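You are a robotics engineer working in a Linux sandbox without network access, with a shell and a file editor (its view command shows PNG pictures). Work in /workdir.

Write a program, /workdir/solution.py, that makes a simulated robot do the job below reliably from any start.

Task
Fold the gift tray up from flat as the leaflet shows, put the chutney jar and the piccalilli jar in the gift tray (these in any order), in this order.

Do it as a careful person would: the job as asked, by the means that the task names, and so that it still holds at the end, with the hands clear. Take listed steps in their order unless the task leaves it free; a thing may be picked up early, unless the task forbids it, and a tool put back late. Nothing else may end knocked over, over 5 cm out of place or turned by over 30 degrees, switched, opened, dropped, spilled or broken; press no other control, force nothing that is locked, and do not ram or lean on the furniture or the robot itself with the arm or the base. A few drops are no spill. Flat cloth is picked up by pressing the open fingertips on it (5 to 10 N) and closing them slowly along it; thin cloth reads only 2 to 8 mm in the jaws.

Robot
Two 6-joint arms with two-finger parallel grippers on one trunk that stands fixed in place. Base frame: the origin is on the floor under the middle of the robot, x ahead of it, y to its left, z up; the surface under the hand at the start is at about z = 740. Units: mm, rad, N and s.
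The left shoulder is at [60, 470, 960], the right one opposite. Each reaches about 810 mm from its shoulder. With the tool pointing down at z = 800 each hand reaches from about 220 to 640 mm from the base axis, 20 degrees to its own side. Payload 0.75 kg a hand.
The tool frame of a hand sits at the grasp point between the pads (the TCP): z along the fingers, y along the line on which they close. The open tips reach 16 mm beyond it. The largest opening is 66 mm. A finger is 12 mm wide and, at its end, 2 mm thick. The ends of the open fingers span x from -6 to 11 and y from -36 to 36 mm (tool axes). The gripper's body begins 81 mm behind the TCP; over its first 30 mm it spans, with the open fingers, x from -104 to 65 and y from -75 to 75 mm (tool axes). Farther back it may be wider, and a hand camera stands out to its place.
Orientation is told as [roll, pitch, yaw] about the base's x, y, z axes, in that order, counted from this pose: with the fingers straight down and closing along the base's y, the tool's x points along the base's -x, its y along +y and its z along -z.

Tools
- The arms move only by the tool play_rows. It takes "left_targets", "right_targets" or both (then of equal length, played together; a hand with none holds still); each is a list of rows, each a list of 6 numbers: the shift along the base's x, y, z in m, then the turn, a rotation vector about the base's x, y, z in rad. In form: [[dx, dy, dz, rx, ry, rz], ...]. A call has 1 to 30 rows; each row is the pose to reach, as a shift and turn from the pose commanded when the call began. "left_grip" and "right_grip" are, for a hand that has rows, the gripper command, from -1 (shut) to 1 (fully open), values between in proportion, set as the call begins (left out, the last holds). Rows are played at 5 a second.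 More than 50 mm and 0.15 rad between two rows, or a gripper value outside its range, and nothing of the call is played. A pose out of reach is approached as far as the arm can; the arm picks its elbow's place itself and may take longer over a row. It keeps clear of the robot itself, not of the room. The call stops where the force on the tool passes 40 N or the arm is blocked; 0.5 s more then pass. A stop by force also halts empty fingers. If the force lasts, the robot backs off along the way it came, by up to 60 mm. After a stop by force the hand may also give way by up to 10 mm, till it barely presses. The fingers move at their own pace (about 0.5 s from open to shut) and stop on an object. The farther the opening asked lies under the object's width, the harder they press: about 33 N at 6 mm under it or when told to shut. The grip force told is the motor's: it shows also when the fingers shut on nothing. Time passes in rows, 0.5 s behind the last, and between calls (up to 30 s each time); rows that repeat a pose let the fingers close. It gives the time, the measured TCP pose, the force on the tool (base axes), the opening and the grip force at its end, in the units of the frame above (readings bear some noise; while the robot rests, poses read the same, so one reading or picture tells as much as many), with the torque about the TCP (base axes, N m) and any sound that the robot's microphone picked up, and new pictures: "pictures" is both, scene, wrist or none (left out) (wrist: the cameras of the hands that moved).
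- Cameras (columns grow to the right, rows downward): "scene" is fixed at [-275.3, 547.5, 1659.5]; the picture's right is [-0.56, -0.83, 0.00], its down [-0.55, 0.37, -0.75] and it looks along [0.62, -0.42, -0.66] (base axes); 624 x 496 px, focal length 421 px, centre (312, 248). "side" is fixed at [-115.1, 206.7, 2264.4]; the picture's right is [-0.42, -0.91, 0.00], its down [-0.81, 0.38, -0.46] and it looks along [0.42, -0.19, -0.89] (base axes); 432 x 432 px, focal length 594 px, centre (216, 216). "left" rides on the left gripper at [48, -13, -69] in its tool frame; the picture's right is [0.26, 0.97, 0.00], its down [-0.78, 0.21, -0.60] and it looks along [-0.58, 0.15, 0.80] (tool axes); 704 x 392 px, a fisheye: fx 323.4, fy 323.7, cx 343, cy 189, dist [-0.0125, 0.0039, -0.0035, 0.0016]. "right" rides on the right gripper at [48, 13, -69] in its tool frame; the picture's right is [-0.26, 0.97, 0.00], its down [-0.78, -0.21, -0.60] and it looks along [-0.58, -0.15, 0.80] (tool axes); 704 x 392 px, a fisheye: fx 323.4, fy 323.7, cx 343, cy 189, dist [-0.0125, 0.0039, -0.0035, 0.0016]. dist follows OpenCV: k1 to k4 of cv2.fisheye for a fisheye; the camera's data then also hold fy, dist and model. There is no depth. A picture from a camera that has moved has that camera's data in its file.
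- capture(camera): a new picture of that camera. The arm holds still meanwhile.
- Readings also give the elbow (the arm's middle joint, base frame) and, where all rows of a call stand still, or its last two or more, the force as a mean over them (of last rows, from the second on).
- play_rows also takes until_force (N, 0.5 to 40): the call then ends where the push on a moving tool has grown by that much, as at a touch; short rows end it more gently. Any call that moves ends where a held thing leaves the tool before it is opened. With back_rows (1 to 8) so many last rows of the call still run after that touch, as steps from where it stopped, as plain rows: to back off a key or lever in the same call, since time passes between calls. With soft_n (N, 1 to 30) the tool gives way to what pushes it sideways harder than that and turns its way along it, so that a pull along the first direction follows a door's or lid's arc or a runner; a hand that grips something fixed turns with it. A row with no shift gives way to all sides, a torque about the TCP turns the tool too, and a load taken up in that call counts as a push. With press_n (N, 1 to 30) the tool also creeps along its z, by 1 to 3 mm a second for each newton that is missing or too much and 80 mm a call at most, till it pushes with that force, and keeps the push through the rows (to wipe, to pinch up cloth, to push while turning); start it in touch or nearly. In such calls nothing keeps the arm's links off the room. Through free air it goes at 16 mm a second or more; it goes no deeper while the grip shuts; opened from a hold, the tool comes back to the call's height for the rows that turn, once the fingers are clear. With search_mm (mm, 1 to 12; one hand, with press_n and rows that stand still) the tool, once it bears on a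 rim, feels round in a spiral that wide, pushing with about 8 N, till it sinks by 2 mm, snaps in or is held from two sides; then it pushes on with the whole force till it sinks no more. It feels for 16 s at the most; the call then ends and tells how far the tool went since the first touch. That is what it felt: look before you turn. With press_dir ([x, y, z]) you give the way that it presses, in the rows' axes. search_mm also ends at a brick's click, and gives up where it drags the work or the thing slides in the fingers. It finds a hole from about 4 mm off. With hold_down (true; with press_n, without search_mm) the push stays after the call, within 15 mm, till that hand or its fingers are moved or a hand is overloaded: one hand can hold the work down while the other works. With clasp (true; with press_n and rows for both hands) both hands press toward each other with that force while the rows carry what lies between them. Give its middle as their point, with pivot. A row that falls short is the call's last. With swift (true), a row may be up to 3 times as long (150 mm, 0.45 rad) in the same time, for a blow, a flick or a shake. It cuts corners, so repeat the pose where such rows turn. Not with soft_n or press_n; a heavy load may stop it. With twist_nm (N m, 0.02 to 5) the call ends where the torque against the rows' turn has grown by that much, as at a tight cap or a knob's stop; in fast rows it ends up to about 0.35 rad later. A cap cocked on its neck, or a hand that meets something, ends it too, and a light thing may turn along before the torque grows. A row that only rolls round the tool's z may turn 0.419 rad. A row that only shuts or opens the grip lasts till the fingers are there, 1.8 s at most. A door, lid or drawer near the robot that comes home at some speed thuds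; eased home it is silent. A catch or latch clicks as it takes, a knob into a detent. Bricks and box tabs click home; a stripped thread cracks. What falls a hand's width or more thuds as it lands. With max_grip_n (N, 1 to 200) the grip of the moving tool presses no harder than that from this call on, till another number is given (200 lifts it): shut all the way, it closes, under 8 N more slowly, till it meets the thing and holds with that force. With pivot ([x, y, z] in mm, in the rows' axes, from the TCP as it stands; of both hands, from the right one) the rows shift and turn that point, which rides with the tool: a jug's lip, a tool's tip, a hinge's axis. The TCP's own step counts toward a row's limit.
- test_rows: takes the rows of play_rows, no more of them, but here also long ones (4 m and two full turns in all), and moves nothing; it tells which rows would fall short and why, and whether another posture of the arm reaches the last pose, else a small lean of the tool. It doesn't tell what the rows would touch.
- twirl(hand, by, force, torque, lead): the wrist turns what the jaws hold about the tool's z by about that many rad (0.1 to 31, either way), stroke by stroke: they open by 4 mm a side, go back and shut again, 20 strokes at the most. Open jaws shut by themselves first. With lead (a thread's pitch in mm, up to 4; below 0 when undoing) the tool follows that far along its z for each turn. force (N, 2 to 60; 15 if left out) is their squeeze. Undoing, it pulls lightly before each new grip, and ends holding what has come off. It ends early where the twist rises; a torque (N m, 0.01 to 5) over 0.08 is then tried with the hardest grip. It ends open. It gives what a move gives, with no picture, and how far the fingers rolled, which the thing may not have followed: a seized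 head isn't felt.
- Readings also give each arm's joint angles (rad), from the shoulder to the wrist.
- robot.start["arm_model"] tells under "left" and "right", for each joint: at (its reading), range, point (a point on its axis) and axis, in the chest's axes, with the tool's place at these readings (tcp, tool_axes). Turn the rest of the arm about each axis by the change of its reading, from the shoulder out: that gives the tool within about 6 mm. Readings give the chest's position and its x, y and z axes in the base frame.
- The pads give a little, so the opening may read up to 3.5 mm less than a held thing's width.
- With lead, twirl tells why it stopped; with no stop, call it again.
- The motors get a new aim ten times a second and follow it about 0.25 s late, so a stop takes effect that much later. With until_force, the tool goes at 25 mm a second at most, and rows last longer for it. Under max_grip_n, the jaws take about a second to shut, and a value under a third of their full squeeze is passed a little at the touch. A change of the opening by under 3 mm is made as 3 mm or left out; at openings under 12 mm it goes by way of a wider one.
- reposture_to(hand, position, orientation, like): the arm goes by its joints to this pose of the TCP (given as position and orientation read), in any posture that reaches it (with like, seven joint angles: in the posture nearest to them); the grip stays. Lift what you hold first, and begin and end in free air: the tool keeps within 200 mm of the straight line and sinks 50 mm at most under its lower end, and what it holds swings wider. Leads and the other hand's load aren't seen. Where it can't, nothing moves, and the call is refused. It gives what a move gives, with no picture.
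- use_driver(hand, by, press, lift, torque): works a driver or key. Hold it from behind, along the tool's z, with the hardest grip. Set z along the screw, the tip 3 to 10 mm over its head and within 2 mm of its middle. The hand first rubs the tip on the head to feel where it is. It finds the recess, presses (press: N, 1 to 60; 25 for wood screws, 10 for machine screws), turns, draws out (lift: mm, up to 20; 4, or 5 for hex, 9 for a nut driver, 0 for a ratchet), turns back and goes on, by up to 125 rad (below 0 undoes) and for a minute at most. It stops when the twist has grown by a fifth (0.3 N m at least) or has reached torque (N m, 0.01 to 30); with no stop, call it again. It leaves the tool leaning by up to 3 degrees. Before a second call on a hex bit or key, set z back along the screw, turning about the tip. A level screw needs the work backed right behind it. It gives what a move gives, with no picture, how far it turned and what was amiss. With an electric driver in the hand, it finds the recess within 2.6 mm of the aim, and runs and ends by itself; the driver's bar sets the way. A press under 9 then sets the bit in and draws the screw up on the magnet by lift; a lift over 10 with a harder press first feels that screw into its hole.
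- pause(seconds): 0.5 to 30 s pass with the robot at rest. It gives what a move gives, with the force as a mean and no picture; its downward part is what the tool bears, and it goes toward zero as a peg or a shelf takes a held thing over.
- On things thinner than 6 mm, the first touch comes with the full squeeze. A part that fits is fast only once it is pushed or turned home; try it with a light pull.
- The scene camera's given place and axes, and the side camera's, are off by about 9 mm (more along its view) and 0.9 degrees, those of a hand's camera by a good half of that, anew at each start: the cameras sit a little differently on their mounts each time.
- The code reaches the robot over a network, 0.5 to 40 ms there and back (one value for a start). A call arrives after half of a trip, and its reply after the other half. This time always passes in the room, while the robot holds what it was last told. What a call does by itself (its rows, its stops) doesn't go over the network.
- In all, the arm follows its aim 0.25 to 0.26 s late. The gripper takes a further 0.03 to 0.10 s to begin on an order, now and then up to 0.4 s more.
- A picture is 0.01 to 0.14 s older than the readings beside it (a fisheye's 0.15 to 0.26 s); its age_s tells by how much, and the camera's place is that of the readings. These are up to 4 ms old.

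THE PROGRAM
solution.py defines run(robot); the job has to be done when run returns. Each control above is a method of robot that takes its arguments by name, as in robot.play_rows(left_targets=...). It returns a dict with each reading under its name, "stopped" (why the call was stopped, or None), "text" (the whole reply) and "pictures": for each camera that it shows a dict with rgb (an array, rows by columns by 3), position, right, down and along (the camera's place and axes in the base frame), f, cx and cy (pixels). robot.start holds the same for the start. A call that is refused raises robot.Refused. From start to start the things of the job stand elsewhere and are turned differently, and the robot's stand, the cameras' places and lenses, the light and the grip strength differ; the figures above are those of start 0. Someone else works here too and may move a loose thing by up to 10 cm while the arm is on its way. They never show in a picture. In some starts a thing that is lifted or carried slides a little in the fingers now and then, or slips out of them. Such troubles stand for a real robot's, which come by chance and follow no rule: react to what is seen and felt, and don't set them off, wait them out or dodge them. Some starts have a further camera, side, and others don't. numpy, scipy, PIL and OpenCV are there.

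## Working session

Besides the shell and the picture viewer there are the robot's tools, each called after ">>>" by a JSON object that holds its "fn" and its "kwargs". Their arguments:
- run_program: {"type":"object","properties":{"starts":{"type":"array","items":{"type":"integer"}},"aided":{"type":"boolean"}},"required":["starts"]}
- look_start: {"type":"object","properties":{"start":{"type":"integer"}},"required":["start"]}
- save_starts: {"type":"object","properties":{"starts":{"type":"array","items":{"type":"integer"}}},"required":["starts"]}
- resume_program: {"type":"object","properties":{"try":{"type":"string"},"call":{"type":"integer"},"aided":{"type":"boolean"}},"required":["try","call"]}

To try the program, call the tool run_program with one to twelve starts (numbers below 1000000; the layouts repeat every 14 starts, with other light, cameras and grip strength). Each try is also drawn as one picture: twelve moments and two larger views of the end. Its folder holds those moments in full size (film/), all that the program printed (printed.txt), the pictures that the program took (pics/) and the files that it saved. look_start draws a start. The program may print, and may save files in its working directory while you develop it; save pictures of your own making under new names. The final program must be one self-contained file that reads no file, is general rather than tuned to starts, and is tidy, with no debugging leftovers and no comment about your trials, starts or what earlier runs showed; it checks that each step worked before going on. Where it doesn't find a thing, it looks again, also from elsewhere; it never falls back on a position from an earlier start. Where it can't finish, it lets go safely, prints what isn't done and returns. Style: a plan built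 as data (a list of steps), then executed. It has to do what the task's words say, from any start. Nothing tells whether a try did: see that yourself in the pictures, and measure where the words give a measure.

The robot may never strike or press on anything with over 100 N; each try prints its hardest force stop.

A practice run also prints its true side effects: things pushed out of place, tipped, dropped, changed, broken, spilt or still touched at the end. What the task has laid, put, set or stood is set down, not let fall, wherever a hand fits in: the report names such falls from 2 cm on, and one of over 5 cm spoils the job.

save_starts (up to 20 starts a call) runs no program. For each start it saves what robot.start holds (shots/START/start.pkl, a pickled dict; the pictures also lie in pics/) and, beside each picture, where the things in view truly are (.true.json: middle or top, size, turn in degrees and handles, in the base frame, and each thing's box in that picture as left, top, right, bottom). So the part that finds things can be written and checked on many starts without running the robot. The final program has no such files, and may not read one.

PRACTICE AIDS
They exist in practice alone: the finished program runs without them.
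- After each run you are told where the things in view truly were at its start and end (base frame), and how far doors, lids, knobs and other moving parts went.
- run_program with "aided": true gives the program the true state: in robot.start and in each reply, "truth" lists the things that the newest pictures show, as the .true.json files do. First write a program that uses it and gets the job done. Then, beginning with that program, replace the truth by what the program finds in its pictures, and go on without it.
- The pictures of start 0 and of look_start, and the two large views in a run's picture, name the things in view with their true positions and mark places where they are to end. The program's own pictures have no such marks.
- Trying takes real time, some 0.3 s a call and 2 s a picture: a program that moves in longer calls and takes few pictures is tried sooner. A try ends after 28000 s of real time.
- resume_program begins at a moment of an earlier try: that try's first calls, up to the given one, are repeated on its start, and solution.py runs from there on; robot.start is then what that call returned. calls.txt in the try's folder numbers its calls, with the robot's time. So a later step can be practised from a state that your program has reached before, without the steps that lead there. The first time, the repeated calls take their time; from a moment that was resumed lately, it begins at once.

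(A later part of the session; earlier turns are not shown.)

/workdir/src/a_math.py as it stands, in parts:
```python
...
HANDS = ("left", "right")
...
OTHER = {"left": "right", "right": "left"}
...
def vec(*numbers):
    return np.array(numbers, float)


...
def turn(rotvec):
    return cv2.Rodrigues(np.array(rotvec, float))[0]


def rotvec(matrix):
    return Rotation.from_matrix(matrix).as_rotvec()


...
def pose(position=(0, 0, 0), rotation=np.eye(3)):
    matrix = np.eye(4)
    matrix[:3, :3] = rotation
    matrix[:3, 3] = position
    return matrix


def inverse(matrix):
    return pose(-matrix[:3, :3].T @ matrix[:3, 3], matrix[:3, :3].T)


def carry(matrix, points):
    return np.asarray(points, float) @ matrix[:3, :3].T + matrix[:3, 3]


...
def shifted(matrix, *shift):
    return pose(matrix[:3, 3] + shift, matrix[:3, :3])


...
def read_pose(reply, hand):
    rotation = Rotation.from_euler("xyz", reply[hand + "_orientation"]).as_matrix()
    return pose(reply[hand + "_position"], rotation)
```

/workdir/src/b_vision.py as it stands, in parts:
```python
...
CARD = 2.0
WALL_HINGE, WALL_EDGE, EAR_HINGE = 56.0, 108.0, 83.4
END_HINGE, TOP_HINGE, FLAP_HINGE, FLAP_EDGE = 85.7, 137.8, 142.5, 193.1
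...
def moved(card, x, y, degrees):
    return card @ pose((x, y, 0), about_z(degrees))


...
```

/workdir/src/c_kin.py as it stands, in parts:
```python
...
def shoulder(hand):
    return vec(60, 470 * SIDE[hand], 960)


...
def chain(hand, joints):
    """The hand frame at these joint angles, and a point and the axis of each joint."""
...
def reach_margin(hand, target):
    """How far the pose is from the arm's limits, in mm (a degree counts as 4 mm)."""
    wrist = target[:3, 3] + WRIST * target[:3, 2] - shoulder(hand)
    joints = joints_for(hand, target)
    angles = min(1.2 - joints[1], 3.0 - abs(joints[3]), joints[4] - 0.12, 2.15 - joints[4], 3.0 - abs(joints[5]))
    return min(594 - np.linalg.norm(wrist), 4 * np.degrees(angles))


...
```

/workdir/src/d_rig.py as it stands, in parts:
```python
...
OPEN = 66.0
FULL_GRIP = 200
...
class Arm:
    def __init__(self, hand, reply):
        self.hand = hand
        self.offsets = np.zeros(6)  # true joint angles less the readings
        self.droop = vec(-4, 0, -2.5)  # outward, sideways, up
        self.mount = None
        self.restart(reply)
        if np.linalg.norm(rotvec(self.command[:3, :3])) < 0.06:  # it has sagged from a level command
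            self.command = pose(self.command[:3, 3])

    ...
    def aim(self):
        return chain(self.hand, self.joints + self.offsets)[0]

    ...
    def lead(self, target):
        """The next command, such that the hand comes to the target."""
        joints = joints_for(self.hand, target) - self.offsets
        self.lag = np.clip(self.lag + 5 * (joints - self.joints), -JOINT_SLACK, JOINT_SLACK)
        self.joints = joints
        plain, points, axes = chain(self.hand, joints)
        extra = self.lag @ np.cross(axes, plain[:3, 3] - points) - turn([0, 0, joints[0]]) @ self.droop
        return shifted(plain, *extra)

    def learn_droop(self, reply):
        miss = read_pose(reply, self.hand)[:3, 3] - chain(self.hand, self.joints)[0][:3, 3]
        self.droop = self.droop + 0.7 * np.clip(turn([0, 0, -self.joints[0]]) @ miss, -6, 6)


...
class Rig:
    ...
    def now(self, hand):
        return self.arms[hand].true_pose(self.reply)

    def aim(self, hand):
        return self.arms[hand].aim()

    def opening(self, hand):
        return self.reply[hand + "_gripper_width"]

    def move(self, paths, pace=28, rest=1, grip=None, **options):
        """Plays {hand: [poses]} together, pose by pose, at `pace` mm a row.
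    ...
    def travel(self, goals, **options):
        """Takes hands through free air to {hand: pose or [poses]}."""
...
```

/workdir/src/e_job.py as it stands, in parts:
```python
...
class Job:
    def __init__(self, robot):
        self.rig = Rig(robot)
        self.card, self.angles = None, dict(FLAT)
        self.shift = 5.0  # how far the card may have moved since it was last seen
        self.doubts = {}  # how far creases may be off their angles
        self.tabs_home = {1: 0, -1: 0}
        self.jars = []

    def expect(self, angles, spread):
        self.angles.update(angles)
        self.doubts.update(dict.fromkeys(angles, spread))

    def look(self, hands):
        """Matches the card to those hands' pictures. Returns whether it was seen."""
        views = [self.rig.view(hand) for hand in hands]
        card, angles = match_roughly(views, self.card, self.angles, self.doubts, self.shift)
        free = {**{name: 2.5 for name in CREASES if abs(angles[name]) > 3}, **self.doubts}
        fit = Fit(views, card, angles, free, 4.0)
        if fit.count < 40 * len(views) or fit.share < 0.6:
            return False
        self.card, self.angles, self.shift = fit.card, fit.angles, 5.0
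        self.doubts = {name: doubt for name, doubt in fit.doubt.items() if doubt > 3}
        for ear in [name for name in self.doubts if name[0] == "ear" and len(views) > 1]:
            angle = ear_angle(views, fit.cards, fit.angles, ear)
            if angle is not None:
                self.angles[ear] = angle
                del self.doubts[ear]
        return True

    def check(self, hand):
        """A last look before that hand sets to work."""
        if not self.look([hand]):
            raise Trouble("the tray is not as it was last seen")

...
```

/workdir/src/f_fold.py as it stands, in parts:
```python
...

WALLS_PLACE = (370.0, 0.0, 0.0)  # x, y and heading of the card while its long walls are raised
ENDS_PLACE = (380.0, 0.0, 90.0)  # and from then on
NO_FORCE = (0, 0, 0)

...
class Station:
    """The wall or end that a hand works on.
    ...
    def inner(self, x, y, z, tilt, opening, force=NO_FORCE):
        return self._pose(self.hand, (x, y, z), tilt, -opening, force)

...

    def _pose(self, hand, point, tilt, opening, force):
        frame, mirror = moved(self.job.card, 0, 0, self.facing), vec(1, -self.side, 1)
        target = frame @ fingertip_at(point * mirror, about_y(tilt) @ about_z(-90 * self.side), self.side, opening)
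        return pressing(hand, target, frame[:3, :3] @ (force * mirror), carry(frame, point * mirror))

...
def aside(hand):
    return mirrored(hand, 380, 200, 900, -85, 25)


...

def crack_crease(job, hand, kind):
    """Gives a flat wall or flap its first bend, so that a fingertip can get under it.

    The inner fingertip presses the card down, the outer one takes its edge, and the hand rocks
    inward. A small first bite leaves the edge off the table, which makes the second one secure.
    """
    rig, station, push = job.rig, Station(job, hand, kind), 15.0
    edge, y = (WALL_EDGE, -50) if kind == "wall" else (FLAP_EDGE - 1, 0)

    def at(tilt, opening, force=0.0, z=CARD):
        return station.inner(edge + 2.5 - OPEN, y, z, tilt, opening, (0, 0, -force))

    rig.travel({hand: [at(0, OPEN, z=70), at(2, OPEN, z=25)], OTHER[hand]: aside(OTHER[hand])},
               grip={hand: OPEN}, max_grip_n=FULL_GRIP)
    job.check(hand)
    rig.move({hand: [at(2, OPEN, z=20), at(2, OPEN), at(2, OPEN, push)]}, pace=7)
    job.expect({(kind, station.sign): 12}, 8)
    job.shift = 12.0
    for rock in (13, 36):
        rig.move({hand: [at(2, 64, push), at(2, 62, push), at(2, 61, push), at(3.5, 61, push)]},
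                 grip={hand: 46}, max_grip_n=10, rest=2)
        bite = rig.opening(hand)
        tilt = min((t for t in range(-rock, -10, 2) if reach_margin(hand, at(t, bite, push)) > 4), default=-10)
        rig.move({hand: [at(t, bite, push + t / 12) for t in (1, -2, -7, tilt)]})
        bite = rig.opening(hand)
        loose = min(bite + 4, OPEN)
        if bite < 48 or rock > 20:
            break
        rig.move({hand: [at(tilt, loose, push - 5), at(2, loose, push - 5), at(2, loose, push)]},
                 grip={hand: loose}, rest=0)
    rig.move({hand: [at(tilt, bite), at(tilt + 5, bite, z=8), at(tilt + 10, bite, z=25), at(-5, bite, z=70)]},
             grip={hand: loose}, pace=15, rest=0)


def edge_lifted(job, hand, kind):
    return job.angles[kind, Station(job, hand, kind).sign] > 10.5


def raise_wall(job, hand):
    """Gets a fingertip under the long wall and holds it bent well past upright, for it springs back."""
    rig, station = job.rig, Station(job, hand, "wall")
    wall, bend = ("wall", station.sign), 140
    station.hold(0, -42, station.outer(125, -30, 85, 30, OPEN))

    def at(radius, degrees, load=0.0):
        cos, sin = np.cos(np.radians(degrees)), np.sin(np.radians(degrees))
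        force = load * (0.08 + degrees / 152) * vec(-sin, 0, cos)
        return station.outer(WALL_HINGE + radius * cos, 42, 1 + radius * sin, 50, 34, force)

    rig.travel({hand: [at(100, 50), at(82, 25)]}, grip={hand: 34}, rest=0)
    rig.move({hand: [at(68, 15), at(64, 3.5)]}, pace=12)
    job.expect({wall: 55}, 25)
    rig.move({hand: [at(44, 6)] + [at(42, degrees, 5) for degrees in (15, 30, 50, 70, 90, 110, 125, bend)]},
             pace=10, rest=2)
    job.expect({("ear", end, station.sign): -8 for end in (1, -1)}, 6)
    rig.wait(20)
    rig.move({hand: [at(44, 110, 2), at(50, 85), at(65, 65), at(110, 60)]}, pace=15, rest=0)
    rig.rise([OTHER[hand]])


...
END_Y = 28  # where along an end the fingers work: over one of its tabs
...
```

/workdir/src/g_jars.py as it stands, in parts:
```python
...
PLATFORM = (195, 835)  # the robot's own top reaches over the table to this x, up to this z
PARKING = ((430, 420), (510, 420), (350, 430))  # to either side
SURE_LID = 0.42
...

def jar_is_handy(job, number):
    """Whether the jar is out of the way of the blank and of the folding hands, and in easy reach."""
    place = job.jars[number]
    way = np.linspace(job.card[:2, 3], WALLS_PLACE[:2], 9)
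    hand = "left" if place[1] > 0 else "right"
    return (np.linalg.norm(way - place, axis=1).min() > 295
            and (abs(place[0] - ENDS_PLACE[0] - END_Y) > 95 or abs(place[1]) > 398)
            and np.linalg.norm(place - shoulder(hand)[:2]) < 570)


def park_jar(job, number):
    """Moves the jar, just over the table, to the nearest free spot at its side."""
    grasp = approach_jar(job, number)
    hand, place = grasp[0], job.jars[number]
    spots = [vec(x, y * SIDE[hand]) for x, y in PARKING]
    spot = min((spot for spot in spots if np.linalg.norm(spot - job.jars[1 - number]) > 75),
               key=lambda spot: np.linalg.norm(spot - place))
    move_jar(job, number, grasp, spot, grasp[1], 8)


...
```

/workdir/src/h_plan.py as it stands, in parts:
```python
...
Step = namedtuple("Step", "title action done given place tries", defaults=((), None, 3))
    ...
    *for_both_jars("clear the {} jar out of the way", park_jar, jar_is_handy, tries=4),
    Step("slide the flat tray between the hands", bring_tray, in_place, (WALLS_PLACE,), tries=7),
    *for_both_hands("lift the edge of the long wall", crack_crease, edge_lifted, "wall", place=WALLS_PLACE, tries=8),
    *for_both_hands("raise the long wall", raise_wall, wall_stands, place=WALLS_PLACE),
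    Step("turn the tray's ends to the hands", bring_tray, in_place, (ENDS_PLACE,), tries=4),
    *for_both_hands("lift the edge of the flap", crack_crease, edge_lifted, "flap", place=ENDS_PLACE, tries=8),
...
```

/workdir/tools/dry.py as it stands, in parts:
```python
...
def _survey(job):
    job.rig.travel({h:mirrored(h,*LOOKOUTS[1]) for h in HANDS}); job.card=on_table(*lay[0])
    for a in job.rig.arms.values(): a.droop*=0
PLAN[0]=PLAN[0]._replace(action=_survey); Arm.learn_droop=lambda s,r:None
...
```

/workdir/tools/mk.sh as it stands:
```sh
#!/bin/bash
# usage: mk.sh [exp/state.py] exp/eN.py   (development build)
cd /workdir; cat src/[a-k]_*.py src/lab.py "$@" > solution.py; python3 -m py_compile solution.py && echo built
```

```bash
cd /workdir && python3 - <<'EOF'
import re
def sub(f,a,b):
    s=open(f).read(); assert s.count(a)==1,(f,a,s.count(a)); open(f,'w').write(s.replace(a,b))
f='src/d_rig.py'
sub(f,'''        self.droop = vec(-4, 0, -2.5)  # outward, sideways, up
''','''        self.droop = vec(-4, 0, -2.5)  # outward, sideways, up
        self.sag = np.radians([0, 1.3, 0])  # and the turn about these ways
''')
sub(f,'''        plain, points, axes = chain(self.hand, joints)
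        extra = self.lag @ np.cross(axes, plain[:3, 3] - points) - turn([0, 0, joints[0]]) @ self.droop
        return shifted(plain, *extra)

    def learn_droop(self, reply):
        miss = read_pose(reply, self.hand)[:3, 3] - chain(self.hand, self.joints)[0][:3, 3]
        self.droop = self.droop + 0.7 * np.clip(turn([0, 0, -self.joints[0]]) @ miss, -6, 6)
''','''        ahead, waist = chain(self.hand, joints + self.lag)[0], turn([0, 0, joints[0]])
        return pose(ahead[:3, 3] - waist @ self.droop, turn(-waist @ self.sag) @ ahead[:3, :3])

    def learn_droop(self, reply):
        reached, meant = read_pose(reply, self.hand), chain(self.hand, self.joints)[0]
        waist = turn([0, 0, self.joints[0]])
        self.droop = self.droop + 0.7 * np.clip(waist.T @ (reached - meant)[:3, 3], -6, 6)
        self.sag = self.sag + 0.7 * np.clip(waist.T @ rotvec(reached[:3, :3] @ meant[:3, :3].T), -0.03, 0.03)
''')
f='src/e_job.py'
sub(f,'''        if fit.count < 40 * len(views) or fit.share < 0.6:''','''        if fit.count < (80 if len(views) > 1 else 20) or fit.share < 0.6:''')
sub(f,'''        self.tabs_home = {1: 0, -1: 0}
''','''        self.tabs_home = {1: 0, -1: 0}
        self.lean = dict.fromkeys(HANDS, 2.3)  # the tilt that has one fingertip on the card, one on the table
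''')
f='src/f_fold.py'
sub(f,'''WALLS_PLACE = (370.0, 0.0, 0.0)  # x, y and heading of the card while its long walls are raised
ENDS_PLACE = (380.0, 0.0, 90.0)  # and from then on
''','''# The card's x, y and heading for the work on it. A long wall is turned such that the hand
# pinches and pushes it across the arm, where the arm is softest.
WALL_PLACE = {"right": (360.0, 0.0, 28.0), "left": (360.0, 0.0, -28.0)}
ENDS_PLACE = (380.0, 0.0, 90.0)
''')
sub(f,'''    def _pose(self, hand, point, tilt, opening, force):
        frame, mirror = moved(self.job.card, 0, 0, self.facing), vec(1, -self.side, 1)
''','''    def outer_tip(self):
        """Where the outer fingertip is now."""
        rig = self.job.rig
        here = inverse(moved(self.job.card, 0, 0, self.facing)) @ rig.now(self.hand)
        return carry(here, vec(-3, self.side * rig.opening(self.hand) / 2, -16)) * (1, -self.side, 1)

    def _pose(self, hand, point, tilt, opening, force):
        frame, mirror = moved(self.job.card, 0, 0, self.facing), vec(1, -self.side, 1)
''')
s=open(f).read()
a=s.index('def crack_crease'); b=s.index('def edge_lifted')
s=s[:a]+'''def crack_crease(job, hand, kind):
    """Gives a flat wall or flap its first bend, so that a fingertip can get under it.

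    The inner fingertip presses the card down, the outer one takes its edge, and the hand rocks inward.
    """
    rig, station, push, lean = job.rig, Station(job, hand, kind), 15.0, job.lean[hand]
    edge, y = (WALL_EDGE, -25) if kind == "wall" else (FLAP_EDGE - 1, 0)

    def at(tilt, opening, force=0.0, z=CARD):
        return station.inner(edge + 2.5 - OPEN, y, z, tilt, opening, (0, 0, -force))

    rig.travel({hand: [at(0, OPEN, z=70), at(lean, OPEN, z=25)], OTHER[hand]: aside(OTHER[hand])},
               grip={hand: OPEN}, max_grip_n=FULL_GRIP)
    job.check(hand)
    rig.move({hand: [at(lean, OPEN, z=20), at(lean, OPEN), at(lean, OPEN, push)]}, pace=7)
    job.expect({(kind, station.sign): 10}, 8)
    job.shift = 12.0
    rig.move({hand: [at(lean, opening, push) for opening in (64, 62, 61)] + [at(lean + 1, 61, push)]},
             grip={hand: 46}, max_grip_n=10, rest=2)
    bite, tilt = rig.opening(hand), 0
    if bite < 55:  # the inner tip bore too little and slid; in the crease it would get caught
        job.lean[hand] -= 0.7
    else:
        tilt = min((t for t in range(-36, -20, 2) if reach_margin(hand, at(t, bite, push)) > 4), default=-20)
        rig.move({hand: [at(t, bite, push + t / 12) for t in (1, -2, -7, tilt)]})
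        if rig.opening(hand) < bite - 8:  # the outer tip had too little of the edge
            job.lean[hand] += 0.7
    bite = rig.opening(hand)
    rig.move({hand: [at(tilt, bite), at(0.85 * tilt, bite, z=8), at(0.7 * tilt, bite, z=25), at(-5, bite, z=70)]},
             grip={hand: min(bite + 4, OPEN)}, pace=15, rest=0)


'''+s[b:]
open(f,'w').write(s)
sub(f,'''    wall, bend = ("wall", station.sign), 140
''','''    wall, bend = ("wall", station.sign), 132
''')
sub(f,'''    rig.move({hand: [at(44, 6)] + [at(42, degrees, 5) for degrees in (15, 30, 50, 70, 90, 110, 125, bend)]},
             pace=10, rest=2)
''','''    rig.move({hand: [at(44, 6)] + [at(42, degrees, 5) for degrees in (15, 30, 50, 70, 90, 110, bend)]},
             pace=10, rest=2)
    for _ in range(3):
        x, _, z = station.outer_tip()
        short = 145 - np.degrees(np.arctan2(z - 1, x - WALL_HINGE))
        if short < 2.5:
            break
        step = at(45, 145)[:3, 3] - at(45, 145 - min(short, 20))[:3, 3]
        rig.move({hand: [shifted(rig.aim(hand), *step)]}, pace=6, rest=2)
''')
f='src/g_jars.py'
sub(f,'''def jar_is_handy(job, number):
    """Whether the jar is out of the way of the blank and of the folding hands, and in easy reach."""
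    place = job.jars[number]
    way = np.linspace(job.card[:2, 3], WALLS_PLACE[:2], 9)
    hand = "left" if place[1] > 0 else "right"
    return (np.linalg.norm(way - place, axis=1).min() > 295
            and (abs(place[0] - ENDS_PLACE[0] - END_Y) > 95 or abs(place[1]) > 398)
            and np.linalg.norm(place - shoulder(hand)[:2]) < 570)
''','''def is_handy(job, place, margin=0):
    """Whether the place is out of the way of the blank and of the folding hands, and in easy reach."""
    way = np.linspace(job.card[:2, 3], ENDS_PLACE[:2], 9)
    hand = "left" if place[1] > 0 else "right"
    return (np.linalg.norm(way - place, axis=1).min() > 275 + margin
            and (abs(place[0] - ENDS_PLACE[0] - END_Y) > 95 or abs(place[1]) > 398)
            and np.linalg.norm(place - shoulder(hand)[:2]) < 570)


def jar_is_handy(job, number):
    return is_handy(job, job.jars[number])
''')
sub(f,'''               key=lambda spot: np.linalg.norm(spot - place))''','''               key=lambda spot: (not is_handy(job, spot, 15), np.linalg.norm(spot - place)))''')
sub(f,'PARKING = ((430, 420), (510, 420), (350, 430))','PARKING = ((430, 420), (510, 420), (350, 430), (430, 490))')
f='src/h_plan.py'
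s=open(f).read()
a=s.index('    Step("slide the flat'); b=s.index('''    Step("turn the tray's ends''')
s=s[:a]+'''    *[step for hand, place in WALL_PLACE.items() for step in (
        Step(f"turn a long wall to the {hand} hand", bring_tray, in_place, (place,), tries=7),
        Step(f"lift the edge of the long wall on the {hand}", crack_crease, edge_lifted, (hand, "wall"), place, 10),
        Step(f"raise the long wall on the {hand}", raise_wall, wall_stands, (hand,), place))],
'''+s[b:]
open(f,'w').write(s)
EOF
tools/mk.sh && python3 tools/dry.py 2>&1 | cut -c1-330
```

```text
built
layout 0 P: Not done: lift the edge of the long wall on the right; raise the long wall on the right
    !! grasp [680. 243.] left -20 24 32 calls t=208
layout 1 P: Not done: lift the edge of the long wall on the right; raise the long wall on the right
    !! grasp [358. 240.] left -38 0 | !! grasp [ 450. -316.] right 22 0 39 calls t=214
layout 2 P: Not done: lift the edge of the long wall on the right; raise the long wall on the right
    !! grasp [283. 237.] left -46 0 | !! grasp [ 439. -322.] right 21 0 44 calls t=226
layout 3 P: Not done: lift the edge of the long wall on the right; raise the long wall on the right
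    !! grasp [ 427. -315.] right 23 0 32 calls t=202
layout 4 P: Not done: lift the edge of the long wall on the right; raise the long wall on the right
    !! grasp [310. 237.] left -43 0 | !! grasp [ 361. -379.] right 17 0 39 calls t=215
layout 5 P: Not done: lift the edge of the long wall on the right; raise the long wall on the right
    !! grasp [331. 268.] left -37 0 | !! grasp [ 459. -294.] right 24 0 44 calls t=224
layout 6 P: Not done: lift the edge of the long wall on the right; raise the long wall on the right
    !! grasp [451. 257.] left -29 0 27 calls t=193
layout 7 P: Not done: lift the edge of the long wall on the right; raise the long wall on the right
    !! grasp [506. 296.] left -21 0 | !! grasp [ 370. -298.] right 29 0 44 calls t=224
layout 8 P: Not done: lift the edge of the long wall on the right; raise the long wall on the right
    !! grasp [ 378. -318.] right 26 0 27 calls t=191
layout 9 P: Not done: lift the edge of the long wall on the right; raise the long wall on the right
     15 calls t=169
layout 10 P: Not done: lift the edge of the long wall on the right; raise the long wall on the right
    !! grasp [372. 233.] left -37 0 | !! grasp [ 422. -309.] right 24 0 39 calls t=215
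layout 11 P: Not done: lift the edge of the long wall on the right; raise the long wall on the right
    !! grasp [456. 213.] left -33 0 27 calls t=191
layout 12 P: Not done: lift the edge of the long wall on the right; raise the long wall on the right
    !! grasp [446. 249.] left -30 0 | !! grasp [ 391. -287.] right 29 0 44 calls t=223
layout 13 P: Not done: lift the edge of the long wall on the right; raise the long wall on the right
    !! grasp [514. 251.] left -26 0 | !! grasp [ 313. -286.] right 36 0 44 calls t=226
```

```bash
cd /workdir && sed -i 's/job.expect({(kind, station.sign): 10}, 8)/job.expect({(kind, station.sign): 12}, 8)/' src/f_fold.py && sed -i 's/for a in job.rig.arms.values(): a.droop\*=0/for a in job.rig.arms.values(): a.droop*=0; a.sag*=0/' tools/dry.py && tools/mk.sh && python3 tools/dry.py 2>&1 | sed 's/!! grasp[^|]*|//g' | cut -c1-250 | head -40
```

```text
built
layout 0 P: The tray is folded and holds both jars.
     !! table right 6 | !! table left 9 |  !! grasp [ 333. -403.] right 14 0 198 calls t=534
layout 1 P: The tray is folded and holds both jars.
      !! table right 6 | !! table left 9 |  !! grasp [ 430. -420.] right 8 0 205 calls t=536
layout 2 P: The tray is folded and holds both jars.
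      !! table right 6 | !! table left 9 |  !! grasp [ 430. -420.] right 8 0 210 calls t=548
layout 3 P: The tray is folded and holds both jars.
     !! table right 6 | !! table left 9 |  !! grasp [ 430. -420.] right 8 0 197 calls t=521
layout 4 P: The tray is folded and holds both jars.
      !! table right 6 | !! table left 9 |  !! grasp [ 350. -430.] right 8 0 205 calls t=539
layout 5 P: The tray is folded and holds both jars.
      !! table right 6 | !! table left 9 |  !! grasp [ 430. -420.] right 8 0 210 calls t=546
layout 6 P: The tray is folded and holds both jars.
     !! table right 6 | !! table left 9 |  !! grasp [ 547. -341.] right 15 0 192 calls t=515
layout 7 P: The tray is folded and holds both jars.
      !! table right 6 | !! table left 9 |  !! grasp [ 350. -430.] right 8 0 210 calls t=550
layout 8 P: The tray is folded and holds both jars.
     !! table right 6 | !! table left 9 |  !! grasp [ 430. -420.] right 8 0 193 calls t=516
layout 9 P: The tray is folded and holds both jars.
    !! table right 6 | !! hands 12 mm apart in call 27 | !! table left 9 |  !! grasp [ 327. -512.] right -9 0 180 calls t=496
layout 10 P: The tray is folded and holds both jars.
      !! table right 6 | !! table left 9 |  !! grasp [ 430. -420.] right 8 0 204 calls t=535
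layout 11 P: The tray is folded and holds both jars.
     !! table right 6 | !! table left 9 |  !! grasp [ 236. -280.] right 182 12 192 calls t=514
layout 12 P: The tray is folded and holds both jars.
      !! table right 6 | !! table left 9 |  !! grasp [ 430. -420.] right 8 0 209 calls t=543
layout 13 P: The tray is folded and holds both jars.
      !! table right 6 | !! table left 9 |  !! grasp [ 350. -430.] right 8 0 210 calls t=553
|y|> 200 x 272.0 524.0
|y|> 250 x 376.0 439.0
|y|> 340 x 385.0 429.0
```

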